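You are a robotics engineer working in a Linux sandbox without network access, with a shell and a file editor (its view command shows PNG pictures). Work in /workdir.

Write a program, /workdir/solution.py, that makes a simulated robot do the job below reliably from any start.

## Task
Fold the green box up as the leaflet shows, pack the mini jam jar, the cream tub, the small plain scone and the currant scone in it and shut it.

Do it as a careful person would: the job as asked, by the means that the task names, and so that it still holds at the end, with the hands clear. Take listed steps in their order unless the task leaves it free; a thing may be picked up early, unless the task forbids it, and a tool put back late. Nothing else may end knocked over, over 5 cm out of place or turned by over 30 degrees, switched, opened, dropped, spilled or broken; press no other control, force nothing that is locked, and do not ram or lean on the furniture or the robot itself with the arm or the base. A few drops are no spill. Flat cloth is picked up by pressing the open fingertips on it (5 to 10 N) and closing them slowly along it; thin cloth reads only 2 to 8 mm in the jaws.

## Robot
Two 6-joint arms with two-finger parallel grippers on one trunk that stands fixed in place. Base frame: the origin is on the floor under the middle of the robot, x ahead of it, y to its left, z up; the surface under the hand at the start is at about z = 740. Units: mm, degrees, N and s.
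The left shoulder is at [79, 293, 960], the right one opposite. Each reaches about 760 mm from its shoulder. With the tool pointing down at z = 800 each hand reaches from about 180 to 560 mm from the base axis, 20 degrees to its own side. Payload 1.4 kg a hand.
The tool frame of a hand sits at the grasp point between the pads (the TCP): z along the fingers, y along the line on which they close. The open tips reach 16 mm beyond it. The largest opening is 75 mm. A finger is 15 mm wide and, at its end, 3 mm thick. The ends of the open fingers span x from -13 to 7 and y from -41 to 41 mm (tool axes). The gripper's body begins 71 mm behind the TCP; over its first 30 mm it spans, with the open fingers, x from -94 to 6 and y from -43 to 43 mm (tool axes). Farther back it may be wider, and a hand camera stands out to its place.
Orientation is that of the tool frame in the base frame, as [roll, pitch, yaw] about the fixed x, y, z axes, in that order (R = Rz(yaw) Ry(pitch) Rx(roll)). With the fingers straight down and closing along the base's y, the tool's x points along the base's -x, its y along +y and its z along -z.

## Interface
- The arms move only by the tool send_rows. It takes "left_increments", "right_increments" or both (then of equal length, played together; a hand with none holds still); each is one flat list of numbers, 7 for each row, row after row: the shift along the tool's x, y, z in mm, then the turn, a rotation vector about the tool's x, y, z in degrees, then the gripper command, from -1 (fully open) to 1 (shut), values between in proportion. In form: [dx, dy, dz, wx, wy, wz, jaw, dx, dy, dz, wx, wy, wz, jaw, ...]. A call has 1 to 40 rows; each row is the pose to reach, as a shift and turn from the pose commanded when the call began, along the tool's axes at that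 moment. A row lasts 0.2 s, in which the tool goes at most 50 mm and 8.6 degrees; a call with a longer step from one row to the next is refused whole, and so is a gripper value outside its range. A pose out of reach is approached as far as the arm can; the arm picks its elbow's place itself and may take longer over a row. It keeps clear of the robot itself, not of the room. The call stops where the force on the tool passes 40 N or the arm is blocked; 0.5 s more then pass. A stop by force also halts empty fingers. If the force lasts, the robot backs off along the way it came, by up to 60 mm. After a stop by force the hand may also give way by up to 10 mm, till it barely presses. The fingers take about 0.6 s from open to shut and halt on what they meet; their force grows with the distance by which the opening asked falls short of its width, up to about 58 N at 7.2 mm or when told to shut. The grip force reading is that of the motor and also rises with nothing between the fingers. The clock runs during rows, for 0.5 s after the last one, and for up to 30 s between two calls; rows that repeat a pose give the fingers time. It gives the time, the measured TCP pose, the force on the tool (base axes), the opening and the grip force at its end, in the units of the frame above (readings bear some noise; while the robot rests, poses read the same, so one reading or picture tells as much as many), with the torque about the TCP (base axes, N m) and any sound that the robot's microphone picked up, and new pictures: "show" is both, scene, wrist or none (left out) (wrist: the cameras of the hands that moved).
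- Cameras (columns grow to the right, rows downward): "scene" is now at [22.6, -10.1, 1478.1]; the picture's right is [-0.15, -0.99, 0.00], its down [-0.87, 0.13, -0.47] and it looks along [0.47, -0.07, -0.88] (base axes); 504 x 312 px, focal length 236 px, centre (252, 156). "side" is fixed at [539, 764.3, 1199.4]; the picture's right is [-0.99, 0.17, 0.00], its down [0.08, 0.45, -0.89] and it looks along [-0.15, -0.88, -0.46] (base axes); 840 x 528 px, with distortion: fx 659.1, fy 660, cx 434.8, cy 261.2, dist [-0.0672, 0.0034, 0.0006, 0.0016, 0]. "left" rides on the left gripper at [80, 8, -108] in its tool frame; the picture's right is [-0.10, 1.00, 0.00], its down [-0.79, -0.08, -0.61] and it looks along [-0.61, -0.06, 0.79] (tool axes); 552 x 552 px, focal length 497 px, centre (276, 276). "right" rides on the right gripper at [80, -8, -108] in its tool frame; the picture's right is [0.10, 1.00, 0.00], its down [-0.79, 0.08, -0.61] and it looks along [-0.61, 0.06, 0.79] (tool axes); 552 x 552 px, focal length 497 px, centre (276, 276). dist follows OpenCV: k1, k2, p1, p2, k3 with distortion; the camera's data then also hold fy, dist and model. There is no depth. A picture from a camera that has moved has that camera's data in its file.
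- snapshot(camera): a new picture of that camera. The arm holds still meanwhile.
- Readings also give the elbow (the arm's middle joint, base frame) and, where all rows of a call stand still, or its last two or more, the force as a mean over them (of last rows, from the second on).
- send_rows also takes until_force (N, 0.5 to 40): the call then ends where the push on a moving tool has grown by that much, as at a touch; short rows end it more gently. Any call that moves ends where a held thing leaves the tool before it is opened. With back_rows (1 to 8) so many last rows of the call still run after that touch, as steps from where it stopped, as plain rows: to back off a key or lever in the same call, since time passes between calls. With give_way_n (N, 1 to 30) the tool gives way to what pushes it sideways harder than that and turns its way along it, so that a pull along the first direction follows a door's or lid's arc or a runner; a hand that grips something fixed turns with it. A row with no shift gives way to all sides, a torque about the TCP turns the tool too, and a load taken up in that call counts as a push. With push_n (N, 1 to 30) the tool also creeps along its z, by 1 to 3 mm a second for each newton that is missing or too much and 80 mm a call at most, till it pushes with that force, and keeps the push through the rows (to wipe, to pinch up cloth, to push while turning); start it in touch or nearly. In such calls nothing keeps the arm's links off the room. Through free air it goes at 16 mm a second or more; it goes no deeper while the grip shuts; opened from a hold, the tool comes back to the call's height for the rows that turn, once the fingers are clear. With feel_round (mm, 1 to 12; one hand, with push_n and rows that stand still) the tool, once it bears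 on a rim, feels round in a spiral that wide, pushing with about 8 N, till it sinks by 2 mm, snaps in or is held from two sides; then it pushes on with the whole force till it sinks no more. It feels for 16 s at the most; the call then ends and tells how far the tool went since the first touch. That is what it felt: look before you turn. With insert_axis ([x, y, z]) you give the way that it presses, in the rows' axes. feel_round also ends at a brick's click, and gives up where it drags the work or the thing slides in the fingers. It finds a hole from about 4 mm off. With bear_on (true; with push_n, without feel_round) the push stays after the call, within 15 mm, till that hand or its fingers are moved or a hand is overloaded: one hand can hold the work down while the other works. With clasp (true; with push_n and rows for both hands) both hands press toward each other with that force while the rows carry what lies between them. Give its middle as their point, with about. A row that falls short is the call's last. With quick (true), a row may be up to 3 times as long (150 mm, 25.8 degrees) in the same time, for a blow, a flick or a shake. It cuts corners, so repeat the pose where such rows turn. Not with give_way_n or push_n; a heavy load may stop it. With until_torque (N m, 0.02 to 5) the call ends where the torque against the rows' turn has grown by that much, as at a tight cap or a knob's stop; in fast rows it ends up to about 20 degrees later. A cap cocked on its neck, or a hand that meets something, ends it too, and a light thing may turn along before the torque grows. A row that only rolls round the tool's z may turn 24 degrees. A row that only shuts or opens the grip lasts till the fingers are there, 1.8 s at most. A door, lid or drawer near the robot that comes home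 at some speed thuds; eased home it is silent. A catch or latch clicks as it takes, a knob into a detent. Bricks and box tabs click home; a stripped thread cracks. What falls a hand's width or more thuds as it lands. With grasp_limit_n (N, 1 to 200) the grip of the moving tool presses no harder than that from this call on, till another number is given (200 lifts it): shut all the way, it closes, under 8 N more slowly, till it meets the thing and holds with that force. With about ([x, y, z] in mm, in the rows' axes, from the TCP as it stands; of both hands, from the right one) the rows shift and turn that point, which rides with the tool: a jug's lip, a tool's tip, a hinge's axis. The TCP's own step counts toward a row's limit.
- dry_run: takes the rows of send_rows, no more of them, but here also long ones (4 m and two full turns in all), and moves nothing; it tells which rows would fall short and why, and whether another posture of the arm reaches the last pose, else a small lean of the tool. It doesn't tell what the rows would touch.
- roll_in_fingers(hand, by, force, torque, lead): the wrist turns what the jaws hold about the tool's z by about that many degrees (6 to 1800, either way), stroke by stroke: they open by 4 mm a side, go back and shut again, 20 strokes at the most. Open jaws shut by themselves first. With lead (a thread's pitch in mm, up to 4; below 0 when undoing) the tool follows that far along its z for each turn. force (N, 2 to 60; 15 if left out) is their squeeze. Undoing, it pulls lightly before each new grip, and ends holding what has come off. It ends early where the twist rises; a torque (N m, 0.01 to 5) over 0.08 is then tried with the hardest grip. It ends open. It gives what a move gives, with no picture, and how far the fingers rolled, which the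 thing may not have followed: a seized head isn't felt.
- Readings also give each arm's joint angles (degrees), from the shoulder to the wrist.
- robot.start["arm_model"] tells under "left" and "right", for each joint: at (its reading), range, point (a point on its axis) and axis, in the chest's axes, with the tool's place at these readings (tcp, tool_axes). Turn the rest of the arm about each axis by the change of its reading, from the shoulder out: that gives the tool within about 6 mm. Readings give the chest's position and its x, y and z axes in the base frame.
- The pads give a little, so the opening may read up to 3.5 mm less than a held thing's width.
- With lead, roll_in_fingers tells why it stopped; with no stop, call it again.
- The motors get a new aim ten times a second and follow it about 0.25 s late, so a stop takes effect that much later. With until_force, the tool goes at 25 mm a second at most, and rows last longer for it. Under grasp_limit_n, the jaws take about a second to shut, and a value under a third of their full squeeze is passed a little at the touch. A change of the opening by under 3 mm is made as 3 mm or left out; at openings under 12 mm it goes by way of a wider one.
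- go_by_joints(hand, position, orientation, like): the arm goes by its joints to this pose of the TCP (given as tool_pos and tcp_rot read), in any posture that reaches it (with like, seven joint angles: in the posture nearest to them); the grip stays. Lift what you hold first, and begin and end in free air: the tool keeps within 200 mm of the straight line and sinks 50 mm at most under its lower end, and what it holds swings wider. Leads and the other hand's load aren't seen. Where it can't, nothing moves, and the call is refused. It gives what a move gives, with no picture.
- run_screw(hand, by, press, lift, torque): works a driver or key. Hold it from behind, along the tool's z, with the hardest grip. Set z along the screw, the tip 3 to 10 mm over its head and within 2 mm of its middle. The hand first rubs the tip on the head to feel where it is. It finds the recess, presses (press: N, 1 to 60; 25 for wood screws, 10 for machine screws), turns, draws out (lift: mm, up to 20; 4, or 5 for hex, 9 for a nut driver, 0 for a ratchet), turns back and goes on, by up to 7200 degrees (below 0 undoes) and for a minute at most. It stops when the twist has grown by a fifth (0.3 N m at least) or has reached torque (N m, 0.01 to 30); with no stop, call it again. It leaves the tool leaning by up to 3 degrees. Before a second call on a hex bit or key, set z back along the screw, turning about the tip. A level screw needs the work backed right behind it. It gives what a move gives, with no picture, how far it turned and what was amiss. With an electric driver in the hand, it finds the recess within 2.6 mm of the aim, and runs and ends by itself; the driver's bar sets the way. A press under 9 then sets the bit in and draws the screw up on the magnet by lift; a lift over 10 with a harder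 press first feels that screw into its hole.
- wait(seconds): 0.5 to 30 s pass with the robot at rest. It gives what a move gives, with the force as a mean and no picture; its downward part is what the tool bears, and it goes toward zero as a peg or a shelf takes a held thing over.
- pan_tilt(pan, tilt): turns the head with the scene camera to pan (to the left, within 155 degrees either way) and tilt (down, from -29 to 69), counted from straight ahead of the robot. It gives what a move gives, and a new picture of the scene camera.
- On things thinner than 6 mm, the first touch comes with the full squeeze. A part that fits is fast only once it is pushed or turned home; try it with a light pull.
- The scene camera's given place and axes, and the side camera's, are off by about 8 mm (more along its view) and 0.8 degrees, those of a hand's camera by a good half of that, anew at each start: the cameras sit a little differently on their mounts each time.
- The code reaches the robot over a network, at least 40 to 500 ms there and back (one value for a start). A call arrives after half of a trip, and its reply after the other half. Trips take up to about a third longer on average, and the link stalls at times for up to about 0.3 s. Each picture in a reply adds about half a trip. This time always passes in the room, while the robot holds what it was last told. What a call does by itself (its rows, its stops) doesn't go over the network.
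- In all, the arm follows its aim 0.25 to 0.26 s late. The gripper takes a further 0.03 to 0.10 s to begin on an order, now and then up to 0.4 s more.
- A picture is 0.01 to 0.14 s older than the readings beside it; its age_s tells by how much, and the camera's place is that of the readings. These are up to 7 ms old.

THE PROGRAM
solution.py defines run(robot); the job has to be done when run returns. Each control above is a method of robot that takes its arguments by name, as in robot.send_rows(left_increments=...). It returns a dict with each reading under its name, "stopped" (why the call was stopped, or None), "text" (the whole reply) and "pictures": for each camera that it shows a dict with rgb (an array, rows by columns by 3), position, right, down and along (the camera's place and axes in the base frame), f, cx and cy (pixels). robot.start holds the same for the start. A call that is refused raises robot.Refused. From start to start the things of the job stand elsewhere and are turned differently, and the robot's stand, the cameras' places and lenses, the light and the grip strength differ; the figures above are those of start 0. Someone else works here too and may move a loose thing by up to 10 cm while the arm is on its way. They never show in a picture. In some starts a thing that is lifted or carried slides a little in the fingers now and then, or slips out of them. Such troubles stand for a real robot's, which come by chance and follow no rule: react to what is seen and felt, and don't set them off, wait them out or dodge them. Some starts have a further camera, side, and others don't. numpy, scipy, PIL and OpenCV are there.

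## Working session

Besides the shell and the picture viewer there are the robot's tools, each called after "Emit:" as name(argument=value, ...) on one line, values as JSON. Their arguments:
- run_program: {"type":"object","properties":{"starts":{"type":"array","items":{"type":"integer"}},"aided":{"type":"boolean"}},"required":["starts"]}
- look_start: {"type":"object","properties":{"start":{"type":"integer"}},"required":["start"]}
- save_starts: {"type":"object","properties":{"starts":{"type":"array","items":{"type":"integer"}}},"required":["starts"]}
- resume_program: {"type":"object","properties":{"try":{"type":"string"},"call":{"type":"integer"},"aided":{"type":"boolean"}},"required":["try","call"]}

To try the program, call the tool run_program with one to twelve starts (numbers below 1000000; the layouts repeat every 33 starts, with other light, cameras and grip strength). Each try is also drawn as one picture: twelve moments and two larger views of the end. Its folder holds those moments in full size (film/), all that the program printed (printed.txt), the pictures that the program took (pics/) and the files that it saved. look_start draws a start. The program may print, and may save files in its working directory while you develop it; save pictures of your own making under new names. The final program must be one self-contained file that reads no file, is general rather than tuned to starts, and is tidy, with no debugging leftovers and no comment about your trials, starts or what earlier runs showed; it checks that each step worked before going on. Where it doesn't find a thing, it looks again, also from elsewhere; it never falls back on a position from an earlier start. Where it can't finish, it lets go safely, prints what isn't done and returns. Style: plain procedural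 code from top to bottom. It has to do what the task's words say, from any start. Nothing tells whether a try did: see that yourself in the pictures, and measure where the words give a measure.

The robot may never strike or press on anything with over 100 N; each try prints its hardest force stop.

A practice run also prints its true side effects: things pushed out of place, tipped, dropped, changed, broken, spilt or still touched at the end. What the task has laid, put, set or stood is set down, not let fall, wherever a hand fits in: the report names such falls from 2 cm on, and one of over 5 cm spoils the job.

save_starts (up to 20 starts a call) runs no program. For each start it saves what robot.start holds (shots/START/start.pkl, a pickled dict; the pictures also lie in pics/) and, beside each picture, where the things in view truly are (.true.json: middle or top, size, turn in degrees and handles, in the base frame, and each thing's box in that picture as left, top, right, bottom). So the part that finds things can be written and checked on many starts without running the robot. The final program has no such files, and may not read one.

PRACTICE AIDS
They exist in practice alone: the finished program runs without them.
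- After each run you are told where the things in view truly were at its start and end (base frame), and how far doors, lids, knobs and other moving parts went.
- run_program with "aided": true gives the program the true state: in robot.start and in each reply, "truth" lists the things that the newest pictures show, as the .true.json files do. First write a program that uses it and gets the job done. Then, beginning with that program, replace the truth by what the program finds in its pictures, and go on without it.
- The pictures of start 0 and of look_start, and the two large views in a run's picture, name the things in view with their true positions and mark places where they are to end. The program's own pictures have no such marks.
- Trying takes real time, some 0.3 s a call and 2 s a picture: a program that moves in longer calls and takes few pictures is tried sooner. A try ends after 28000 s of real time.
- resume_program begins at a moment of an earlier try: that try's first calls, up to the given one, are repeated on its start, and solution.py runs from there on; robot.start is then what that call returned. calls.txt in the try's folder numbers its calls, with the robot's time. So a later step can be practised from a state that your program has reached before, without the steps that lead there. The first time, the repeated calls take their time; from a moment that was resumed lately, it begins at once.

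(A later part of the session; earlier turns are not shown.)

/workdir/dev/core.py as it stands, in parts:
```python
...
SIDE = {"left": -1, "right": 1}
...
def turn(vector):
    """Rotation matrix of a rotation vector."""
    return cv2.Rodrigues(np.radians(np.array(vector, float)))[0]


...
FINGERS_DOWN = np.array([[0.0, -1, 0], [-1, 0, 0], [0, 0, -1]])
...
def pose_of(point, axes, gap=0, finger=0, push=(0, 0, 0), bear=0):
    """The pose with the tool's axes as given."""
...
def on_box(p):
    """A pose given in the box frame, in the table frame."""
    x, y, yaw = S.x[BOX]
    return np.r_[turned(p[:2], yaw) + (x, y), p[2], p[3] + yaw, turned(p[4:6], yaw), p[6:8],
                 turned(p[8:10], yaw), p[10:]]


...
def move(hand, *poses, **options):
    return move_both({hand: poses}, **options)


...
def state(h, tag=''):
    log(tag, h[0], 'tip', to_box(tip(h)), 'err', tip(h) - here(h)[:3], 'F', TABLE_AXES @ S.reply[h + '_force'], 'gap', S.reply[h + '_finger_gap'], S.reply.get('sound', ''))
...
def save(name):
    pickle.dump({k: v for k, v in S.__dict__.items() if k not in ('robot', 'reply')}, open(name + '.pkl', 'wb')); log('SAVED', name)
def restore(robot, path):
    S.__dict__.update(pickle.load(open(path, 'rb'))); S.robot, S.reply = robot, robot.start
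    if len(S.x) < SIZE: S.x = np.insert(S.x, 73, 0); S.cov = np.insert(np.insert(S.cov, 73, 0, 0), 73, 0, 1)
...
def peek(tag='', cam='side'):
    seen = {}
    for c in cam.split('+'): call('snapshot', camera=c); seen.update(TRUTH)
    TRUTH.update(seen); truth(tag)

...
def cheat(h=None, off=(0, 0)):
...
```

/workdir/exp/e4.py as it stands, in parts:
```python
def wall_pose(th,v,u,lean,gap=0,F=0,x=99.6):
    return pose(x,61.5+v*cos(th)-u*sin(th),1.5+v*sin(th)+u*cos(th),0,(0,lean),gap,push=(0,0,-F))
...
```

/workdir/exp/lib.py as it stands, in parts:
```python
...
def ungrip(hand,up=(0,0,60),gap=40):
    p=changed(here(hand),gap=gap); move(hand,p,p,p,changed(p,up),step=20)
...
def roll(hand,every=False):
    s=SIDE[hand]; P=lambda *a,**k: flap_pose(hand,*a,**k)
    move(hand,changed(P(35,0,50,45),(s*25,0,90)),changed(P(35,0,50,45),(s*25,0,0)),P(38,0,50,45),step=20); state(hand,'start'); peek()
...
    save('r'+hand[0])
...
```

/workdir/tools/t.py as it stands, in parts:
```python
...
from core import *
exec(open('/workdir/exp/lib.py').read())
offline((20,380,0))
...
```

```bash
cd /workdir; cat src/d_see.py
```

```text
# ---------------------------------------------------------------- seeing the box

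def given_camera(picture):
    view = Rotation.from_matrix(np.array([picture[k] for k in ("right", "down", "along")]).T)
    return TABLE_AXES @ (np.array(picture["position"]) - TABLE_ORIGIN), TABLE_AXES @ view.as_matrix()


def project(shot, points):
    local = (points - shot.eye) @ shot.view
    return local[..., :2] / np.maximum(local[..., 2:], 1) * shot.f + shot.centre


def rays(shot, pixels):
    flat = (np.asarray(pixels, float) - shot.centre) / shot.f
    return np.concatenate([flat, np.ones_like(flat[..., :1])], -1) @ shot.view.T


def sample(image, pixels, outside=0.0):
    return ndimage.map_coordinates(image, [pixels[..., 1] - 0.5, pixels[..., 0] - 0.5], np.float32,
                                   order=1, cval=outside)


def aim_camera(shot):
    """Set a picture's camera by the estimate, and how its place and turn depend on the estimate."""
    slope = np.zeros((6, SIZE))
    if shot.camera == "scene":
        shot.eye, shot.view = shot.given[0] + S.x[HEAD][:3], turn(S.x[HEAD][3:]) @ shot.given[1]
        slope[:, HEAD] = np.eye(6)
    else:
        errors, (offset, view) = arm_errors(shot.camera), S.arm[shot.camera].mount
        place, axes, points, joint_axes, frames = chain(shot.camera, shot.joints, errors)
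        shot.eye, shot.view = place + axes @ (offset + errors[26:29]), axes @ turn(errors[29:]) @ view
        turns = np.r_[joint_axes, [X, Y]]
        shifts = np.radians(np.cross(turns, shot.eye - np.r_[points, points[:1], points[:1]]))
        own = slope[:, ARM[shot.camera]:ARM[shot.camera] + 32]
        own[:, [0, 1, 2, 3, 4, 5, 24, 25]] = np.c_[shifts, turns].T
        own[:3, 6:24] = np.hstack([np.eye(3), *frames[:5]])
        own[:3, 26:29] = own[3:, 29:] = axes
    shot.slope = slope


def body_spheres(hand, joints, gap):
    """The gripper, its camera, the wrist and the forearm as rows of centre and radius."""
    place, axes, points, _, _ = chain(hand, joints, arm_errors(hand))
    rods = [((-43, 0, -95), (-43, 0, -175), 31), ((-10, 0, -112), (70, 0, -112), 10),
            ((87, 0, -112), (87, 0, -112), 24)]
    for s in (-1, 1):
        y = s * gap / 2
        rods += [((2, y + s * 2, 11), (0, y + s * 5, -12), 6),
                 ((-4, y + s * 9, -26), (-4, y + s * 12, -50), 12),
                 ((-12, y + s * 4, -2), (-42, y + s * 8, -33), 7),
                 ((-28, y + s * 11, -45), (-84, y + s * 11, -58), 12),
                 ((-10, s * 22, -72), (-80, s * 22, -72), 20)]
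    rods = [(place + axes @ a, place + axes @ b, r) for a, b, r in rods]
    wrist = place + axes @ (-43, 0, -168)
    housing = wrist + (points[4] - wrist) * 72 / np.linalg.norm(points[4] - wrist)
    rods += [(wrist, housing, 32), (housing, points[3], 34), (points[3], points[2], 36),
             (points[2], points[1], 36)]
    return np.array([(*c, r) for a, b, r in rods
                     for c in np.linspace(a, b, int(np.linalg.norm(b - a) / r) + 2)])


def cover(shot, mask, spheres):
    depths = (spheres[:, :3] - shot.eye) @ shot.view[:, 2]
    for centre, radius, depth in zip(project(shot, spheres[:, :3]), spheres[:, 3], depths):
        if depth > radius and abs(centre).max() < 3000:
            stretch = np.sqrt(1 + np.sum(((centre - shot.centre) / shot.f) ** 2))
            cv2.circle(mask, np.int32(centre).tolist(), int(radius * shot.f / depth * stretch), 1, -1)


def robot_mask(shot):
    """Where the robot's own parts hide the table in a picture."""
    mask = np.zeros(shot.rgb.shape[:2], np.uint8)
    for hand in HANDS:
        gap = S.reply[hand + "_finger_gap"]
        if hand != shot.camera:
            cover(shot, mask, body_spheres(hand, link_angles(hand), gap) + (0, 0, 0, 6))
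            continue
        place, axes = true_pose(hand)
        parts = [[(8, y, z) for y in (-47, 47) for z in (-64, -80)] + [(-94, -47, -64), (-94, 47, -64)]]
        for s in (-1, 1):
            parts.append([(x, s * (gap / 2 + y), z) for x, thick, z in
                          ((8, 3, 16), (-5, 3, 16), (8, 25, -50), (8, 25, -66), (-94, 25, -50))
                          for y in (0, thick)])
        for part in parts:
            hull = cv2.convexHull(np.int32(project(shot, place + np.array(part) @ axes.T)))
            cv2.fillConvexPoly(mask, hull, 1)
            cv2.polylines(mask, [hull], True, 1, 14 if S.arm[hand].mounted else 50)
    return mask


def take(camera, picture=None):
    """A new picture with its camera, its greenness and what hides parts of it."""
    picture = picture or call("snapshot", camera=camera)["pictures"][camera]
    shot = SimpleNamespace(camera=camera, rgb=np.asarray(picture["rgb"]), f=picture["f"],
                           centre=np.array([picture["cx"], picture["cy"]]), given=given_camera(picture),
                           joints=None if camera == "scene" else link_angles(camera))
    aim_camera(shot)
    smooth = cv2.GaussianBlur(shot.rgb.astype(np.float32), (0, 0), 0.7) + 4
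    red, green, blue = smooth.transpose(2, 0, 1)
    shot.smooth = smooth
    shot.green = np.log(green / np.maximum(red, 0.9 * blue))
    shot.contrast = (green - red) / cv2.GaussianBlur(green, (0, 0), 8)
    shot.hidden = robot_mask(shot)
    return shot


def cast(eye, directions, frames):
    """How many lengths of each direction it is from the eye to each panel's nearer face."""
    rotations, shifts = frames
    starts = np.einsum("ki,kij->kj", eye - shifts, rotations)[:, None]
    ways = directions @ rotations
    reach = (np.sign(starts[..., 2]) * CARD / 2 - starts[..., 2]) / (ways[..., 2] + 1e-9)
    hit = panel_at(starts + ways * reach[..., None]) == np.arange(len(NAMES))[:, None]
    return np.where(hit & (reach > 0), reach, np.inf)


def visible_edges(shot, frames):
    """The edge points that should show as a border of green: panels, points, pixels, normals."""
    rotations, shifts = frames[0][EDGE_PANEL], frames[1][EDGE_PANEL]
    middle = np.einsum("nij,nj->ni", rotations, EDGE_POINT) + shifts
    outward = np.einsum("nij,nj->ni", rotations, EDGE_NORMAL)
    face = rotations[:, :, 2] * np.sign(np.sum((shot.eye - middle) * rotations[:, :, 2], 1))[:, None]
    points = middle + face * CARD / 2
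    pixels = project(shot, points)
    along = project(shot, points + np.cross(face, outward)) - pixels
    normals = along[:, ::-1] * (1, -1) / (np.linalg.norm(along, axis=1)[:, None] + 1e-9)
    spread = np.sum((project(shot, points + outward) - pixels) * normals, 1)
    normals *= np.sign(spread)[:, None]
    cut_width = np.sum((project(shot, points - face * CARD) - pixels) * normals, 1)
    depth = (points - shot.eye) @ shot.view[:, 2]
    keep = (depth > 30) & (abs(spread) * depth > 0.15 * shot.f) & (sample(shot.hidden, pixels, 1) == 0)
    keep = np.flatnonzero(keep)
    open_view = cast(shot.eye, rays(shot, pixels[keep]), frames).min(0) > depth[keep] - 5
    beyond = cast(shot.eye, rays(shot, pixels[keep] + 1.5 * normals[keep]), frames).min(0)
    keep = keep[open_view & (np.isinf(beyond) | (EDGE_CUT[keep] & (cut_width[keep] > 2.5)))]
    return EDGE_PANEL[keep], points[keep], pixels[keep], normals[keep]


def edge_slopes(shot, x, frames, panels, points, pixels, normals):
    """How far each edge point moves along its normal with the camera, the box and each crease."""
    depth = (points - shot.eye) @ shot.view[:, 2]
    pull = np.c_[normals, -np.sum(normals * (pixels - shot.centre), 1) / shot.f]
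    pull = (pull * (shot.f / depth)[:, None]) @ shot.view.T
    columns = [-pull, -np.radians(np.cross(points - shot.eye, pull)), pull[:, :2],
               np.radians(np.cross(points - (*x[BOX][:2], 0), pull))[:, 2:]]
    for k, name in enumerate(NAMES):
        _, point, axis, _ = PANELS[name]
        arm = points - (frames[0][k] @ (*point, 0) + frames[1][k])
        columns.append(np.radians(np.cross(arm, pull) @ (frames[0][k] @ axis)) * CARRIED[name][panels])
    return np.column_stack(columns)


def find_borders(shot, pixels, normals, ranges):
    """How far along its normal from each pixel green ends; nan where it does not within range."""
    steps = np.arange(-int(ranges.max()) - 5, int(ranges.max()) + 6)
    line = pixels[:, None] + normals[:, None] * steps[:, None]
    green, contrast = sample(shot.green, line, np.nan), sample(shot.contrast, line, np.nan)
    inside = 2 if shot.camera == "scene" else 3
    fits = (green[:, 5 - inside:-5 - inside] > 0.13) & (np.minimum(green[:, 7:-3], green[:, 9:-1]) < 0.11)
    fits &= (sample(shot.hidden, line, 1)[:, 5:-5] == 0) & (abs(steps[5:-5]) <= ranges[:, None])
    drop = np.nan_to_num(contrast[:, 4:-6] - contrast[:, 6:-4])
    best = (drop * fits * (1 - 0.4 * abs(steps[5:-5]) / ranges[:, None])).argmax(1)
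    best, rows = np.clip(best, 1, drop.shape[1] - 2), np.arange(len(pixels))
    before, peak, after = (drop[rows, best + k] for k in (-1, 0, 1))
    fine = np.clip((before - after) / np.minimum(2 * (before - 2 * peak + after), -1e-6), -0.5, 0.5)
    return np.where(fits[rows, best] & (peak > 0.04), steps[5:-5][best] + fine, np.nan)


def fit_box(shot, least=0.55):
    """Correct the whole estimate by the box's edges in a picture. Returns for each panel how many
    of its edge points were met and how many should show, or None where the picture does not fit."""
    link = np.r_[shot.slope, np.eye(SIZE)[BOX.start:]]
    jitter = np.zeros(len(link))
    jitter[:6] = [0.2] * 3 + [0.03] * 3 if shot.camera == "scene" else [0.6] * 3 + [0.15] * 3
    prior = link @ S.cov @ link.T + np.diag(jitter ** 2)
    eye, view, change, unit = shot.eye, shot.view, np.zeros(len(link)), np.eye(len(link))
    for share in (2.5, 2, 1.5, 1, 0.7, 0.45, 0.3, 0.15, 0.07, 0, 0):
        x = np.r_[S.x[:BOX.start], S.x[BOX.start:] + change[6:]]
        shot.eye, shot.view = eye + change[:3], turn(change[3:6]) @ view
        frames = panel_frames(x)
        panels, points, pixels, normals = visible_edges(shot, frames)
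        if len(panels) < 15:
            break
        slopes = edge_slopes(shot, x, frames, panels, points, pixels, normals)
        ranges = np.minimum(share * np.sqrt(np.sum(slopes @ prior * slopes, 1)), 40 * share) + 4
        offsets = find_borders(shot, pixels, normals, ranges)
        found = np.isfinite(offsets)
        slopes, ranges, target = slopes[found], ranges[found], offsets[found] + slopes[found] @ change
        for _ in range(4):
            miss = target - slopes @ change
            weights = 1 / (1 + (4 * miss / ranges) ** 2) / (ranges / 2.5) ** 2
            information = slopes.T @ (slopes * weights[:, None])
            pull = np.linalg.solve(unit + information @ prior, slopes.T @ (weights * target))
            change = prior @ pull
    met = abs(offsets) < 2.5 if len(panels) >= 15 else np.zeros(0, bool)
    show_fit(shot, pixels, met, change, prior)  #DEV
    if met.sum() < max(15, least * len(met)):
        aim_camera(shot)
        return None
    gain = S.cov @ link.T
    S.x = S.x + gain @ pull
    S.cov = S.cov - gain @ np.linalg.solve(unit + information @ prior, information) @ gain.T
    S.cov = (S.cov + S.cov.T) / 2
    return {name: (met[panels == k].sum(), (panels == k).sum()) for k, name in enumerate(NAMES)}


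def fit_fingertips(shot):
    """Find where a hand's camera sits from its open fingertips, seen against the green card."""
    hand, half = shot.camera, S.reply[shot.camera + "_finger_gap"] / 2 + 1.2
    offset, view = S.arm[hand].mount
    corners = np.array([(7.5, -half, 16), (7.5, half, 16)])

    def seen(errors):
        local = (corners - offset - errors[:3]) @ turn(errors[3:]) @ view
        return local[:, :2] / local[:, 2:] * shot.f + shot.centre

    index = np.arange(26, 32) + ARM[hand]
    found = []
    for column, row in seen(S.x[index]).astype(int):
        window = shot.green[row - 50:row + 60, column - 45:column + 45]
        level = (np.percentile(window, 80) + np.percentile(window[-20:], 15)) / 2
        labels = ndimage.label(ndimage.binary_opening(window < level, np.ones((3, 3))))[0]
        finger = labels == np.bincount(labels[-1], minlength=2)[1:].argmax() + 1
        rows, columns = np.nonzero(finger)
        if len(rows) < 200 or rows.min() < 5 or finger[rows.min() + 8].sum() > 22:
            return False
        found.append((column - 44.5 + columns[rows < rows.min() + 4].mean(), row - 50 + rows.min()))
    for _ in range(2):
        slope = np.array([(seen(S.x[index] + e) - seen(S.x[index])).ravel() for e in np.eye(6)]).T
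        gain = S.cov[:, index] @ slope.T
        gain = gain @ np.linalg.inv(slope @ gain[index] + 1.5 * np.eye(4))
        S.x = S.x + gain @ (found - seen(S.x[index])).ravel()
        S.cov = S.cov - gain @ slope @ S.cov[index]
    log("fingertips", hand, np.ravel(found), (found - seen(S.x[index])).ravel(), S.x[index])  #DEV
    S.arm[hand].mounted = True
    return True
```

```bash
cd /workdir; cat exp/lib.py; echo ------; cat exp/e7.py; echo -----; cat exp/e1.py
```

```text
def hold(hand, p, force=15):
    move(hand, on_box(changed(p, z=70)), on_box(changed(p, z=12)))
    move(hand, on_box(changed(p, z=3)), on_box(changed(p, z=3, push=(0,0,-force))), step=8)
def arc_y(p, y0, a):
    "turn the place of pose p about the crease along x at y0"
    q = p.copy(); r, h = p[1] - y0, p[2] - 1.5
    q[1], q[2] = y0 + r * cos(a) - h * sin(a), 1.5 + r * sin(a) + h * cos(a); return q
def arc_x(p, x0, a):
    s = np.sign(x0); q = p.copy(); r, h = s * (p[0] - x0), p[2] - 1.5
    q[0], q[2] = x0 + s * (r * cos(a) - h * sin(a)), 1.5 + r * sin(a) + h * cos(a); return q
def let_go(hand, z=60):
    p = here(hand); move(hand, changed(p), changed(p, z=z), step=15)
def arc(p, name, a, tilt=0):
    "pose p (box frame, flat blank) swung about a crease of the floor; the push swings along"
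    _, point, axis, _ = PANELS[name]; c = np.array([*point, 1.5]); R = turn(axis * a); q = p.copy()
    q[:3] = c + R @ (p[:3] - c); q[8:11] = R @ p[8:11]; q[4:6] += tilt * np.cross(axis, Z)[:2]; return q
def flat_to_box(point, name, **angles):
    x = np.zeros(SIZE)
    for k, v in angles.items(): x[CREASE[k.replace('_', ' ')]] = v
    R, t = panel_frames(x); k = NAMES.index(name); return R[k] @ (np.array(point) - (0, 0, 1.5)) + t[k], R[k]
def drag(hand, goal, at=(0,0), N=6):
    start=S.x[BOX].copy(); yaw=SIDE[hand]*40-wrap(start[2]-goal[2])/2; p=pose(*at,3,yaw,turned((0,-15),yaw),gap=70)
    move(hand,on_box(changed(p,z=70)),on_box(changed(p,z=10)))
    move(hand,on_box(changed(p,push=(0,0,-N))),step=8); state(hand,'pressed')
    a=on_box(p); S.x[BOX]=goal; b=on_box(p); way=(b-a)[:3]/np.linalg.norm((b-a)[:3])*.5*N
    move(hand,changed(a,push=way-N*Z),changed(b,push=way-N*Z),changed(b,push=-N*Z),step=12,spin=3); state(hand,'dragged')
    move(hand,changed(b),changed(b,z=90),step=15)
    expect(BOX,None,[8,8,3]); fit_box(take(hand)); estimate(); truth()
def lift_ear(hand,name,N=6,alpha=13,top=42,tilt=-.7):
    s=SIDE[hand]; d=1 if 'back' in name else -1
    p=pose(s*157.4,d*89,1,0,(s*alpha,0))
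    move(hand,on_box(changed(p,(s*8,0,60))),on_box(changed(p,(s*6,0,12))))
    move(hand,on_box(changed(p,(s*4,0,0),push=(0,0,-2))),on_box(changed(p,push=(-s*N,0,-3))),step=5); state(hand,'preload')
    move(hand,*[on_box(arc(changed(p,push=(-s*N,0,min(a/14,1)*.8)),name,a,tilt)) for a in np.linspace(0,top,7)],step=10,spin=5); state(hand,'lifted'); peek('',hand)
    move(hand,changed(here(hand)),changed(here(hand),(s*15,0,20)),changed(here(hand),(s*40,0,30)),step=15); peek('released',hand)
def wedge(hand,name,top=35,ly=0):
    s=SIDE[hand]; d=1 if 'back' in name else -1
    p=pose(s*92,d*106,3,0,(s*50,ly))
    move(hand,on_box(changed(p,(s*85,0,50))),on_box(changed(p,(s*65,0,8))))
    move(hand,on_box(changed(p,(s*40,0,0))),on_box(changed(p,(s*15,0,0))),on_box(changed(p,(0,0,2),push=(-s*1,0,0))),step=8); state(hand,'under'); peek('',hand)
    move(hand,*[on_box(changed(arc(changed(p,z=-2),name,a),push=(-s*1.5,-d*3.3*sin(a),3.3*cos(a)*min(a/14,1)))) for a in np.linspace(7,top,5)],step=8); state(hand,'wedged'); peek('',hand); peek()
    move(hand,changed(here(hand),(s*30,0,0)),changed(here(hand),(s*80,0,0))); peek('released',hand)
def on_panel(x,name,point,heading,flip,gap=0,push=(0,0,0),finger=0,off=0,tilt=0):
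    "fingertips at a point of the flat blank, tool body toward heading in the panel's plane; flip 1: camera to the left of heading seen from the inner face"
    R,t=panel_frames(x); k=NAMES.index(name); z=-np.array([cos(heading),sin(heading),0]); xx=flip*np.array([-sin(heading),cos(heading),0])
    A=turn(-flip*xx*tilt)@np.c_[xx,np.cross(z,xx),z]
    return pose_of(R[k]@np.array([*point,off])+t[k],R[k]@A,gap,finger,push)
def mom(h,tag=''): log(tag,'M',TABLE_AXES@S.reply[h+'_moment']*1000,'grip',S.reply[h+'_grasp_force'])
def with_creases(**angles):
    x=S.x.copy()
    for k,v in angles.items(): x[CREASE[k.replace('_',' ')]]=v
    return x
def at(x,name,point,off=0):
    R,t=panel_frames(x); k=NAMES.index(name); return R[k]@np.array([*point,off])+t[k],R[k]
def touch(x,name,point,off,yaw,lean,force=0,gap=0,finger=0):
    place,R=at(x,name,point,off); b=x[BOX][2]
    return pose(*place,yaw+b,turned(lean,b),gap,finger,R[:,2]*force)
def front_grip(hand,angle,gap=0,F=0):
    s=SIDE[hand]; return on_panel(with_creases(front=angle,floor=0),'front',(s*58,-100),-90+s*18,s,gap,(0,0,-F))
def grip_front(hand):
    s=SIDE[hand]; a=crease('front'); p=on_panel(S.x,'front',(s*58,-100),-90+s*18,s,40)
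    move(hand,changed(p,z=190),changed(p,-60*tool_pose(p)[1][:,2]),p,step=20); move(hand,*[changed(p,gap=0)]*4); state(hand,'grip')
    move(hand,front_grip(hand,88,0,6),step=10); S.x[CREASE['floor']]=0; S.x[CREASE['front']]=88; state(hand,'down')
def ungrip(hand,up=(0,0,60),gap=40):
    p=changed(here(hand),gap=gap); move(hand,p,p,p,changed(p,up),step=20)
def front_ear(hand,a0):
    s=SIDE[hand]; n=hand+' front ear'
    P=lambda a,F=0,r=42: touch(with_creases(**{n:a}),n,(s*(99.6+r),-103),-5,s*np.interp(a,(0,170),(-20,15)),(s*12,-8),F)
    move(hand,changed(P(a0-25),z=120),P(a0-25),step=25)
    move(hand,*[P(a,np.clip((a-a0)/70,0,2.5)) for a in np.arange(a0-20,170,15)],P(172,2.5),P(172,2.5),step=14); state(hand,'flat'); peek('',hand)
    move(hand,P(150,1),P(120,0),P(90),changed(P(85),z=110),step=20); peek('rel',hand)
def back_ear(hand):
    s=SIDE[hand]; n=hand+' back ear'; w=crease('back')
    P=lambda a,F=0: touch(with_creases(**{n:a}),n,(s*(99.6+np.interp(a,(0,50),(47,42))),100),np.interp(a,(0,40),(-8,-3)),s*np.interp(a,(0,170),(0,20)),(s*np.interp(a,(0,60,120),(50,38,18)),-10),F)
    a=P(0); a[2]=max(a[2],3)
    move(hand,changed(a,(s*30,0,100)),changed(a,(s*25,0,10)),changed(a,(s*15,0,0)),a,step=20); state(hand,'under'); peek('',hand)
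    move(hand,*[P(a,a/70) for a in np.arange(15,170,15)],P(172,3),P(172,3),step=14); state(hand,'flat'); peek('',hand)
    move(hand,P(150,1),P(120,0),P(90),changed(P(85),(s*10,0,60)),step=20); peek('rel',hand)
def ear_grip(hand,th,lean,gap=0,F=0,v=40,u=28,dz=0):
    return on_box(pose(SIDE[hand]*99.6,61.5+v*cos(th)-u*sin(th),1.5+v*sin(th)+u*cos(th)+dz,0,(0,lean),gap,push=(0,0,-F)))
def side_pose(hand,x,z,lam,gap=0,y=-5,pitch=25,push=(0,0)):
    "outer fingertip at x (outward) and z; tool rolled outward by lam; push (inward, up)"
    s=SIDE[hand]; A=turn(Y*s*lam)@turn(X*pitch)@FINGERS_DOWN
    return on_box(pose_of((s*x,y,z),A,gap,s,(-s*push[0],0,push[1])))
def carry(hand,a,b,limit=5,yaw=0,la=(0,0),lb=(0,0),z=10,yb=None):
    p=pose(*a,z,yaw,la,75); q=pose(*b,z,yaw if yb is None else yb,lb,0)
    move(hand,changed(p,z=100),p,step=25); move(hand,*[changed(p,gap=0)]*8,grasp_limit_n=limit); state(hand,'item'); mom(hand)
    move(hand,changed(p,z=110,gap=0),changed(q,z=110),changed(q,z=z+1),step=25); state(hand,'set')
    move(hand,*[changed(q,gap=75)]*4,changed(q,z=110,gap=75),grasp_limit_n=200)
def flap_pose(hand,a,c,lam,gap=0,force=0,d=36,y=-5,pitch=32,off=None,lift=0):
    s=SIDE[hand]; x=with_creases(**{hand+'_outer':a,hand+'_top':min(max(c/2,c-13),90),hand+'_inner':c-min(max(c/2,c-13),90),'floor':0})
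    if off is None: off=-4-26*np.tan(np.radians(max(0,100-lam-a-c)))
    place,R=at(x,hand+' inner',(s*(176+d),y),off)
    A=turn(Z*x[BOX][2])@turn(Y*s*lam)@turn(X*pitch)@FINGERS_DOWN
    if gap is None: gap=np.clip((105-s*to_box(place)[0])/cos(lam),0,70)
    return pose_of(place+Z*lift,A,gap,-s,R[:,2]*force)
def raise_flap(hand,goal):
    g=OTHER[hand]; s=SIDE[hand]; low=here(g)
    P=lambda a,c=0,F=0,**k: flap_pose(hand,a,c,50,0,F,d=42,pitch=12,y=0,**k)
    shift=np.r_[np.array(goal)-S.x[BOX][:2],0]; move(g,changed(low,(0,0,45)),changed(low,shift+(0,0,45)),step=15); low=changed(low,shift); S.x[BOX][:2]=goal
    p=P(0,off=0,lift=3)
    move(hand,changed(p,(s*45,0,110)),changed(p,(s*45,0,10)),p,step=20); state(hand,'under'); peek()
    move(g,changed(low),changed(low,push=(0,0,-12)),step=12); state(g,'down'); peek()
    move(hand,*[P(a,a/4,a/75) for a in (25,37,50,62,75,88)],step=15); state(hand,'up'); peek()
    move(hand,P(65,10,.3),P(38),changed(P(33),(s*25,0,0)),changed(P(33),(s*25,0,90)),step=20); peek('rel')
def stroke(h,a,b,l0):
    P=lambda th,gap=0,F=0: ear_grip(h,th,l0-(th-a),gap,F,u=33)
    move(h,changed(ear_grip(h,a,-12,36,u=33),(0,-15,70)),P(a,36),step=20); move(h,*[P(a)]*4); state(h,'grasp')
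    move(h,*[P(t,0,4) for t in np.linspace(a,b,5)[1:]],step=10,spin=5); state(h,b); peek('')
    return P
def back_now(d): peek('back','side+scene'); a=TRUTH.get('green box back wall',dict(now=d))['now']; return a if a>20 else d
def roll(hand,every=False):
    s=SIDE[hand]; P=lambda *a,**k: flap_pose(hand,*a,**k)
    move(hand,changed(P(35,0,50,45),(s*25,0,90)),changed(P(35,0,50,45),(s*25,0,0)),P(38,0,50,45),step=20); state(hand,'start'); peek()
    for a in ((65,4,50,45,.6),(90,25,48,52,2),(90,60,42,52,3),(90,90,30,None,3.5),(90,105,24,None,4),(90,125,17,None,4),(90,150,6,None,3)):
        move(hand,P(*a),step=12,spin=4); state(hand,a[:2]); peek('','side+scene')
    save('r'+hand[0])
    p=P(90,180,0,0); p[:3]+=turned((3*s,0),S.x[BOX][2]).tolist()+[0]; move(hand,p,p,p,p,p,grasp_limit_n=200); state(hand,'pinch'); peek()
------
def run(robot):
    restore(robot,'/workdir/runs/056_start2/f.pkl'); h='right'
    T=lambda z,F=0: on_box(pose(98,0,z,80,(0,-5),0,0,(0,0,-F)))
    move(h,T(120),T(80),T(72),step=15); state(h,'over'); peek('','right')
    for F in (8,15,22,29,34):
        move(h,T(70,F),step=6); state(h,F); peek()
    move(h,T(72),T(110),step=15); peek('','side+scene'); save('g')
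    move(h,on_box(pose(60,-10,130,-40,(-5,-20),75)),step=25); peek('','right')
-----
def viewpoint(hand, target, height, yaw, lean=(0, 0), gap=75):
    for extra in range(0, 50, 5):
        inward = S.arm[hand].links[0][:2] - target
        p = pose(*target, 0, yaw, lean + extra * inward / np.linalg.norm(inward), gap)
        sight = tool_pose(p)[1] @ (-78, 0, 124)
        p = changed(p, sight * height / sight[2])
        if reaches(hand, p, margin=7):
            return p
def run(robot):
    set_up(robot)
    b=[t for t in robot.start['truth'] if t['name']=='green box'][0]
    expect(BOX,[-b['centre'][1],b['centre'][0],b['yaw']+90],[12,12,2])
    for h in HANDS: jump(h,pose(SIDE[h]*380,260,200,SIDE[h]*-20,gap=75))
    for h in HANDS:
        s=SIDE[h]
        for tg,hh,yaw,lean in (((0,90),150,0,(0,0)),((s*60,20),110,s*70,(0,0)),((s*110,60),90,0,(s*20,-10)),((0,0),80,s*100,(0,-15)),((s*80,150),100,-s*30,(s*10,-25))):
            move(h,viewpoint(h,on_box(pose(*tg,0))[:2],hh,yaw,lean),step=40,spin=7)
            shot=take(h)
            if not S.arm[h].mounted and fit_fingertips(shot): shot=take(h)
            fit_box(shot)
        move(h,pose(s*330,280,200,0,gap=75),step=40,spin=7)
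    save('a')
    for h in HANDS:
        s=SIDE[h]
        for p in (pose(s*60,0,20,0,(0,-10)),pose(s*260,0,20,0,(s*15,0)),pose(0,-100,20,s*90,(0,-15))):
            move(h,on_box(changed(p,z=60)),on_box(p)); state(h,'hover')
            move(h,on_box(changed(p,z=-12)),step=8); state(h,'touch')
            move(h,on_box(changed(p,z=60)))
        move(h,pose(s*330,280,200,0,gap=75),step=40,spin=7)
```

```bash
cd /workdir; cat dev/devtools.py; echo ------; cat dev/fake.py; echo -----; cat tools/build.py tools/x.sh tools/lg.sh; cat dev/body.py
```

```text
# development hooks, appended to the build
import pickle, os
np.set_printoptions(suppress=True, linewidth=220, precision=1)
LOG = open('log.txt', 'a') if 'runs' in os.getcwd() else None
TRUTH = {}
SHOW = [True]
def log(*a): print(f'#{getattr(S, "calls", 0)}', *a, file=LOG, flush=True)
def note_truth(r):
    extra = [k for k in r if not k.startswith(('left', 'right', 'chest', 'head')) and k not in ('clock', 'stopped', 'text', 'pictures', 'truth', 'taken', 'arm_model')]
    if extra: log('EXTRA', {k: r[k] for k in extra})
    for l in r.get('text', '').split('\n'):
        if any(w in l for w in ('sound', 'click', 'thud', 'heard', 'microphone')): log('TEXT', l[:200])
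    if r.get('truth') and r.get('pictures'):
        TRUTH.clear(); TRUTH.update({t['name']: t for t in r['truth']})
def short(n): return ''.join(w[0] if w in ('left', 'right') else w[:2].capitalize() for w in n.replace(' wall', '').replace('lid wing', 'wing').replace(' flap', '').split())
def truth(tag=''):
    b = TRUTH.get('green box')
    log(tag, 'TRUTH', ' '.join(f"{short(n[10:])}={t['now']:.0f}" for n, t in sorted(TRUTH.items()) if 'now' in t and abs(t['now']) > 0.7), b and (-b['centre'][1], b['centre'][0], b['centre'][2], b['yaw'] + 90, b['tilt']))
def estimate(tag=''):
    log(tag, 'EST', ' '.join(f"{short(n)}={crease(n):.0f}" for n in sorted(CREASE) if abs(crease(n)) > 0.7), S.x[BOX])
def state(h, tag=''):
    log(tag, h[0], 'tip', to_box(tip(h)), 'err', tip(h) - here(h)[:3], 'F', TABLE_AXES @ S.reply[h + '_force'], 'gap', S.reply[h + '_finger_gap'], S.reply.get('sound', ''))
def show_fit(shot, pixels, met, change, prior):
    if not SHOW[0]: return
    log('fit', shot.camera, f'{met.sum()}/{len(met)}', change[:9])
    im = shot.rgb[..., ::-1].copy(); im[shot.hidden > 0] //= 2
    for p, m in zip(pixels, met): cv2.circle(im, (int(p[0]), int(p[1])), 1, (0, 255, 255) if m else (0, 0, 255), -1)
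    os.makedirs('fit', exist_ok=True); cv2.imwrite(f'fit/{S.calls:03d}_{shot.camera}.jpg', im)
def save(name):
    pickle.dump({k: v for k, v in S.__dict__.items() if k not in ('robot', 'reply')}, open(name + '.pkl', 'wb')); log('SAVED', name)
def restore(robot, path):
    S.__dict__.update(pickle.load(open(path, 'rb'))); S.robot, S.reply = robot, robot.start
    if len(S.x) < SIZE: S.x = np.insert(S.x, 73, 0); S.cov = np.insert(np.insert(S.cov, 73, 0, 0), 73, 0, 1)
    for a in S.arm.values(): a.goal = np.r_[a.goal, np.zeros(12 - len(a.goal))]
def fold_state(**angles):
    x = S.x.copy()
    for k, v in angles.items():
        for n in CREASE:
            if n == k.replace('_', ' ') or n.endswith(' ' + k.replace('_', ' ')) and k not in ('front', 'back'): x[CREASE[n]] = v
    return x
_G = np.array([(a, b, 0) for a in np.arange(-240, 241, 5.) for b in np.arange(-127, 310, 5.)]); _K = panel_at(_G); _G, _K = np.r_[_G[_K >= 0], EDGE_POINT], np.r_[_K[_K >= 0], EDGE_PANEL]
def panel_cloud(x):
    R, t = panel_frames(x); return np.einsum('nij,nj->ni', R[_K], _G) + t[_K]
def spheres_at(h, p):
    j, m = joints_for(h, p); return body_spheres(h, j, p[6]), m
def clear_panels(sp, x, skip=(), ignore=0, at=None):
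    P = panel_cloud(x); k = np.array([not any(NAMES[i] == s for s in skip) for i in range(len(NAMES))])[_K]
    if ignore: sp = sp[np.linalg.norm(sp[:, :3] - at, axis=1) > ignore]
    d = np.linalg.norm(sp[:, None, :3] - P[k][None], axis=2) - sp[:, 3:] - 1.5; i = np.unravel_index(d.argmin(), d.shape)
    return round(d[i]), NAMES[_K[k][i[1]]]
def clear_arms(a, b): return round((np.linalg.norm(a[:, None, :3] - b[None, :, :3], axis=2) - a[:, None, 3] - b[None, :, 3]).min())
def offline(box=(0, 390, 0)):
    import types
    set_up(types.SimpleNamespace(start=pickle.load(open('/workdir/shots/2/start.pkl', 'rb')))); S.x[BOX] = box
def peek(tag='', cam='side'):
    seen = {}
    for c in cam.split('+'): call('snapshot', camera=c); seen.update(TRUTH)
    TRUTH.update(seen); truth(tag)

def note_move(plans):
    if LOG is None: return
    with open('moves.txt', 'a') as f:
        for h in plans:
            a = S.arm[h]; c = solve_joints(h, *a.command, a.joints)[0]
            print(SIDE[h], *np.r_[a.goal, a.joints, c, read_joints(h), a.way, S.reply[h + '_force']].round(3), file=f)
from scipy.spatial import ConvexHull
def _hull(v): return ConvexHull(np.array(v, float)).equations
def _box(x, y, z): return _hull([(a, b, c) for a in x for b in y for c in z])
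_FINGER = {'tip': _hull([(x, y, z) for z, xs, t in ((16, (-4, 7.5), 2.5), (-8, (-26, 7.5), 6.5)) for x in xs for y in (0, t)]),
           'finger': _hull([(x, y, z) for z, xs, t in ((-8, (-26, 7.5), 6.5), (-29, (-45, 7.5), 15)) for x in xs for y in (0, t)]),
           'root': _hull([(x, y, z) for z, xs, t in ((-29, (-45, 7.5), 15), (-50, (-93, 7.5), 23), (-66, (-93, 7.5), 23)) for x in xs for y in (0, t)])}
_BODY = {'plate': _box((-94, 7), (-43, 43), (-80, -66)), 'motor': _box((-70, -12), (-29, 29), (-200, -80)), 'strut': _box((-12, 75), (-12, 12), (-120, -104)), 'camera': _box((70, 104), (-24, 24), (-127, -88))}
def grip_clear(p, x, skip=(), parts=None):
    "least distances of the gripper's parts to panels and table: list of (distance, part, panel)"
    place, axes = tool_pose(p); keep = ~np.isin(_K, [NAMES.index(s) for s in skip]); L = (panel_cloud(x)[keep] - place) @ axes; K = _K[keep]; out = []
    F = np.c_[L[:, 0], abs(L[:, 1]) - p[6] / 2, L[:, 2]]
    for group, Q in ((_FINGER, F), (_BODY, L)):
        for name, eq in group.items():
            d = (Q @ eq[:, :3].T + eq[:, 3]).max(1) - 1.5
            for k in np.unique(K[d < 30]): out.append((round(d[K == k].min()), name, short(NAMES[k])))
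    for name, v in (('root', [(-93, s * (p[6] / 2 + 23), -50) for s in (-1, 1)]), ('plate', [(a, b, -66) for a in (-94, 7) for b in (-43, 43)]), ('camera', [(a, b, c) for a in (70, 104) for b in (-24, 24) for c in (-127, -88)])):
        out.append((round((place + np.array(v) @ axes.T)[:, 2].min()), name, 'table'))
    return sorted(out)
def platform_clear(sp):
    sp = sp[:-7]; d = np.c_[np.maximum(sp[:, 1] - np.where(sp[:, 2] > 60, 160, 140), 0), np.maximum(sp[:, 2] - 125, 0)]
    return round((np.linalg.norm(d, axis=1) - sp[:, 3]).min())
def report(h, p, x, tag='', other=None, under=6):
    sp, m = spheres_at(h, p); seen = {}
    for d, part, panel in grip_clear(p, x):
        if d < under: seen.setdefault((part, panel), d)
    print(tag, f'j{m:.0f} pl{platform_clear(sp)}', '' if other is None else f'arm{clear_arms(sp, other)}', ' '.join(f'{a}/{b}:{d}' for (a, b), d in seen.items()))

def cheat(h=None, off=(0, 0)):
    "set the estimate from the truth"
    peek('cheat', 'side+scene'); b = TRUTH['green box']; rock = b['tilt']
    S.x[BOX] = (-b['centre'][1] + off[0], b['centre'][0] - 61.5 * (1 - cos(rock)) + off[1], b['yaw'] + 90); S.x[CREASE['floor']] = rock
    for n, t in TRUTH.items():
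        k = n[10:].replace(' wall top', ' top').replace(' wall', '').replace('lid wing', 'wing').replace(' flap', '').replace('lid tuck', 'tuck')
        if 'now' in t and k in CREASE: S.x[CREASE[k]] = t['now']
        elif 'now' in t: log('UNKNOWN', n)
------
"""kinematic stand-in to check reach of an experiment before a real try"""
import sys; sys.path.insert(0,'/workdir/dev')
import pickle,numpy as np,runpy,os,types
os.chdir('/workdir/view'); G=runpy.run_path('/workdir/solution.py'); g=G['run'].__globals__; S=g['S']
st=pickle.load(open('/workdir/shots/2/start.pkl','rb')); st['truth']=[dict(name='green box',centre=[388,-44,742],yaw=-90,tilt=0)]
def call(name,**kw):
    S.calls+=1
    if name=='send_rows':
        for h in g['HANDS']:
            if h+'_increments' in kw:
                a=np.r_[[np.zeros(7)],np.reshape(kw[h+'_increments'],(-1,7))]
                if np.linalg.norm(np.diff(a[:,:3],axis=0),axis=1).max()>50: print('LONG ROW',S.calls)
                r=[g['turn'](v) for v in a[:,3:6]]
                if max(np.linalg.norm(g['turn_vector'](p.T@q)) for p,q in zip(r,r[1:]))>8.6: print('BIG TURN',S.calls)
        sp=[g['body_spheres'](h,S.arm[h].joints,S.arm[h].goal[6]) for h in g['HANDS']]; c=g['clear_arms'](*sp)
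        if c<10: print('ARMS',S.calls,c)
        if min(map(g['platform_clear'],sp))<15: print('PLATFORM',S.calls,list(map(g['platform_clear'],sp)))
    return dict(stopped=None,text='',pictures=st['pictures'])
g.update(call=call,cheat=lambda *a,**k:0,tip=lambda h:S.arm[h].goal[:3],take=lambda *a,**k:None,fit_box=lambda *a,**k:{},fit_fingertips=lambda s:False,state=lambda *a:0,truth=lambda *a:0,save=lambda n:0,estimate=lambda *a:0,read_joints=lambda h:getattr(S.arm[h],'joints',np.array(st[h+'_joint angles'])[g['JOINTS']]))
g["TRUTH"].update({"green box "+n+w:dict(now=10) for n in g["NAMES"] for w in (""," wall")}); g["log"]=lambda *a:0
g['run'](types.SimpleNamespace(start=st)); print('fake ok',S.calls)
-----
"""build.py dev [exp.py] -> dev/core.py + solution.py (with hooks) ; build.py final -> clean solution.py"""
import glob,sys
src=''.join(open(f).read() for f in sorted(glob.glob('/workdir/src/*.py')))
if sys.argv[1]=='final':
    open('/workdir/solution.py','w').write(''.join(l for l in src.splitlines(True) if '#DEV' not in l).rstrip()+'\n')
else:
    src+='\n'+open('/workdir/dev/devtools.py').read(); open('/workdir/dev/core.py','w').write(src)
    open('/workdir/solution.py','w').write(src+'\n'+(open(sys.argv[2]).read() if len(sys.argv)>2 else ''))
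#!/bin/bash
# x.sh exp.py : build dev solution with exp/lib.py + exp
cd /workdir; cat exp/lib.py $1 > /tmp/exp.py; python3 tools/build.py dev /tmp/exp.py
#!/bin/bash
d=$(ls -dt /workdir/runs/*/ | head -1); echo $d; cut -c1-240 $d/log.txt | sed 's/  */ /g; s/\[ /[/g; s/ \]/]/g; s/\.0,/,/g' | awk '/TRUTH/{sub(/^#[0-9]+ /,""); sub(/TRUTH/,""); printf " |%s", $0; next}{printf "\n%s",$0}' | grep . | tail -n ${1:-200}; tail -4 $d/printed.txt
import numpy as np
def seg(a,b,r,n): return [(*(np.array(a,float)+(np.array(b,float)-a)*k/(n-1)),r) for k in range(n)]
def hand_spheres(gap,side):
    s=[]
    for g in (-1,1):
        y=g*gap/2
        s+=seg([2,y+g*2,11],[0,y+g*5,-12],6,4)+seg([-4,y+g*9,-28],[-4,y+g*12,-50],12,3)+seg([-12,y+g*4,-2],[-42,y+g*8,-33],7,5)+seg([-28,y+g*11,-45],[-84,y+g*11,-58],12,5)
    for y in (-22,22): s+=seg([-10,y,-72],[-80,y,-72],20,4)
    s+=seg([-43,0,-95],[-43,0,-175],31,4)+seg([-10,side*4,-112],[70,side*8,-112],8,5)+[(87,side*8,-112,20)]
    return np.array(s)
def spheres(K,q,gap,side):
    p,R,P,A=K.fk(q,True)
    h=hand_spheres(gap,side); h[:,:3]=h[:,:3]@R.T+p
    c=p+R@[-43.5,0,-168]; a=P[4]-c; a/=np.linalg.norm(a)
    s=seg(c+a*50,c+a*72,32,2)+seg(c+a*72,P[3]+a*62,32,3)+seg(P[3]+a*62,P[3],34,3)+seg(P[3]-A[3]*20,P[3]+A[3]*20,36,2)+seg(P[3],P[2],36,8)
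    return np.r_[h,np.array(s)]
def clearance(a,b):
    d=np.linalg.norm(a[:,None,:3]-b[None,:,:3],axis=2)-a[:,None,3]-b[None,:,3]
    i=np.unravel_index(d.argmin(),d.shape); return d[i],i
```

```bash
cd /workdir; cat >> exp/lib.py <<'E'
def wall_pose(hand,z,gap,F=0,pitch=30,x=105,y=-4):
    s=SIDE[hand]; return on_box(pose_of((s*x,y,z),turn(X*pitch)@FINGERS_DOWN,gap,s,(0,0,-F)))
E
python3 - <<'E'
import re
s=open('/workdir/exp/lib.py').read()
a=s.index("    p=P(90,180,0,0); p[:3]+="); b=s.index("def wall_pose")
s=s[:a]+"""    move(hand,wall_pose(hand,30,38),wall_pose(hand,9,36),step=12); state(hand,'deep'); peek()
    move(hand,*[wall_pose(hand,9,0)]*6,grasp_limit_n=200); state(hand,'pinch'); peek()
"""+s[b:]
open('/workdir/exp/lib.py','w').write(s)
E
cat runs/056_start2/log.txt | cut -c1-200 | head -30
cat > exp/e8.py <<'E'
def run(robot):
    restore(robot,'/workdir/runs/056_start2/f.pkl'); h='right'; g='left'
    cheat()
    move(h,wall_pose(h,110,30,x=112,pitch=15),wall_pose(h,35,30,x=112,pitch=15),step=20); move(h,*[wall_pose(h,35,0,x=100,pitch=15)]*4); state(h,'grip')
    move(h,wall_pose(h,35,0,10,x=100,pitch=15),step=10); state(h,'down'); peek()
    ungrip(g,(0,-10,70),36); peek('ear free','side+scene'); cheat()
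    roll(g)
    move(g,*[wall_pose(g,9,30,x=112)]*3,wall_pose(g,110,30,x=112),step=20); peek('left free','side+scene')
    ungrip(h,(0,-20,90),30); peek('free','side+scene'); save('h')
E
tools/x.sh exp/e8.py; python3 dev/fake.py
```

```text
#280 at r tip [107.2  -3.1  37.7] err [2.1 2.  2.5] F [ 0.  -2.3  2.7] gap 29.9 
#281 deep r tip [103.3   1.5  14.4] err [-2.   5.4  5.4] F [0.5 0.6 3.2] gap 36.4 
#281  M [-40.  20.  20.] grip 1.3
#282  TRUTH lBaEa=89 lFrEa=95 lIn=1 lOu=42 lTo=1 rFrEa=90 rIn=59 rOu=89 rTo=96 (-9.0, 383.0, 741.0, 3.0, 0)
#283 pinch r tip [97.5  1.7 15.1] err [-7.8  5.3  6.1] F [-4.9  2.8  0.2] gap 8.8 
#283  M [-460. -790. -310.] grip 47.4
#284  TRUTH lBaEa=89 lFrEa=95 lIn=1 lOu=42 lTo=1 rFrEa=90 rIn=110 rOu=90 rTo=70 (-9.0, 383.0, 741.0, 3.0, 0)
#284 SAVED e
#285 open r tip [105.1  -3.5   9.9] err [0.1 0.5 0.9] F [ 2.1 -1.2  0.3] gap 29.9 
#286  TRUTH lBaEa=89 lFrEa=95 lIn=1 lOu=42 lTo=1 rFrEa=90 rIn=109 rOu=90 rTo=69 (-9.0, 383.0, 741.0, 3.0, 0)
#290  TRUTH lBaEa=89 lFrEa=95 lIn=1 lOu=42 lTo=1 rFrEa=90 rIn=109 rOu=90 rTo=69 (-9.0, 383.0, 741.0, 3.0, 0)
#290 SAVED f
fake ok 330
```

Emit:
resume_program(try="056_start2", call=290, aided=true)

```text
start 2: the program ran to its end; ended at 548 s after 44 calls; force stops 0; side effects: none; picture: runs/058_start2/film.png
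truly, at the start (base frame, mm): green box middle [388.0, -44.0, 742.0], turned -90.0 degrees; mini jam jar middle [568.0, -282.0, 761.0], turned -25.0 degrees; green box inside top [392.0, -44.0, 743.0], turned -90.0 degrees; cream tub middle [515.0, -431.0, 757.0], turned -10.0 degrees; small plain scone middle [658.0, 192.0, 758.0], turned 87.0 degrees; currant scone middle [363.0, 282.0, 758.0], turned 44.0 degrees; green box right front ear middle [295.0, -171.0, 742.0], turned to -0.0 degrees (shut 90.0, open 0.0); green box left front ear middle [295.0, 84.0, 742.0], turned to -0.0 degrees (shut 90.0, open 0.0); green box right outer wall middle [389.0, -180.0, 742.0], turned to 0.0 degrees (shut 90.0, open 0.0); green box right wall top middle [389.0, -216.0, 742.0], turned to -0.0 degrees (shut 90.0, open 0.0); green box right inner wall middle [389.0, -252.0, 742.0], turned to -0.0 degrees (shut 90.0, open 0.0); green box front wall middle [294.0, -44.0, 742.0], turned to -0.0 degrees (shut 90.0, open 0.0); green box left outer wall middle [388.0, 93.0, 742.0], turned to 0.0 degrees (shut 90.0, open 0.0); green box right back ear middle [482.0, -171.0, 742.0], turned to -0.0 degrees (shut 90.0, open 0.0); green box left wall top middle [388.0, 129.0, 742.0], turned to -0.0 degrees (shut 90.0, open 0.0); green box left inner wall middle [388.0, 165.0, 742.0], turned to -0.0 degrees (shut 90.0, open 0.0)
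truly, at the end (base frame, mm): green box middle [269.0, 8.0, 786.0], turned -87.0 degrees; mini jam jar middle [579.0, -227.0, 761.0], turned -31.0 degrees; cream tub middle [515.0, -431.0, 757.0], turned -10.0 degrees; small plain scone middle [658.0, 192.0, 758.0], turned 87.0 degrees; currant scone middle [554.0, 257.0, 758.0], turned 42.0 degrees; green box right inner wall middle [328.0, -104.0, 837.0], turned to 55.4 degrees (shut 90.0, open 0.0); green box left inner wall middle [315.0, 127.0, 835.0], turned to 57.7 degrees (shut 90.0, open 0.0); green box right wall top middle [316.0, -133.0, 824.0], turned to 45.1 degrees (shut 90.0, open 0.0); green box left wall top middle [301.0, 156.0, 823.0], turned to 47.9 degrees (shut 90.0, open 0.0); green box right front ear middle [273.0, -92.0, 835.0], turned to 89.6 degrees (shut 90.0, open 0.0); green box left front ear middle [264.0, 108.0, 835.0], turned to 89.5 degrees (shut 90.0, open 0.0); green box left back ear middle [338.0, 113.0, 769.0], turned to 86.8 degrees (shut 90.0, open 0.0); green box right outer wall middle [294.0, -115.0, 804.0], turned to 51.6 degrees (shut 90.0, open 0.0); green box left outer wall middle [281.0, 134.0, 803.0], turned to 49.4 degrees (shut 90.0, open 0.0); green box right back ear middle [348.0, -90.0, 769.0], turned to 85.6 degrees (shut 90.0, open 0.0); green box front wall middle [249.0, 7.0, 855.0], turned to 86.2 degrees (shut 90.0, open 0.0)
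truly, parts that move: green box right front ear turns from 90 (shut) to 0 (open) degrees: -0 at the start, -0 to 89.6 on the way, 89.6 at the end; green box left front ear turns from 90 (shut) to 0 (open) degrees: -0 at the start, -0 to 95.3 on the way, 89.5 at the end; green box right outer wall turns from 90 (shut) to 0 (open) degrees: 0 at the start, 0 to 90 on the way, 51.6 at the end; green box right wall top turns from 90 (shut) to 0 (open) degrees: -0 at the start, -0 to 69.4 on the way, 45.1 at the end; green box right inner wall turns from 90 (shut) to 0 (open) degrees: -0 at the start, -0 to 111.6 on the way, 55.4 at the end; green box front wall turns from 90 (shut) to 0 (open) degrees: -0 at the start, -0 to 89.6 on the way, 86.2 at the end; green box left outer wall turns from 90 (shut) to 0 (open) degrees: 0 at the start, 0 to 90.5 on the way, 49.4 at the end; green box right back ear turns from 90 (shut) to 0 (open) degrees: -0 at the start, -0 to 85.6 on the way, 85.6 at the end
```

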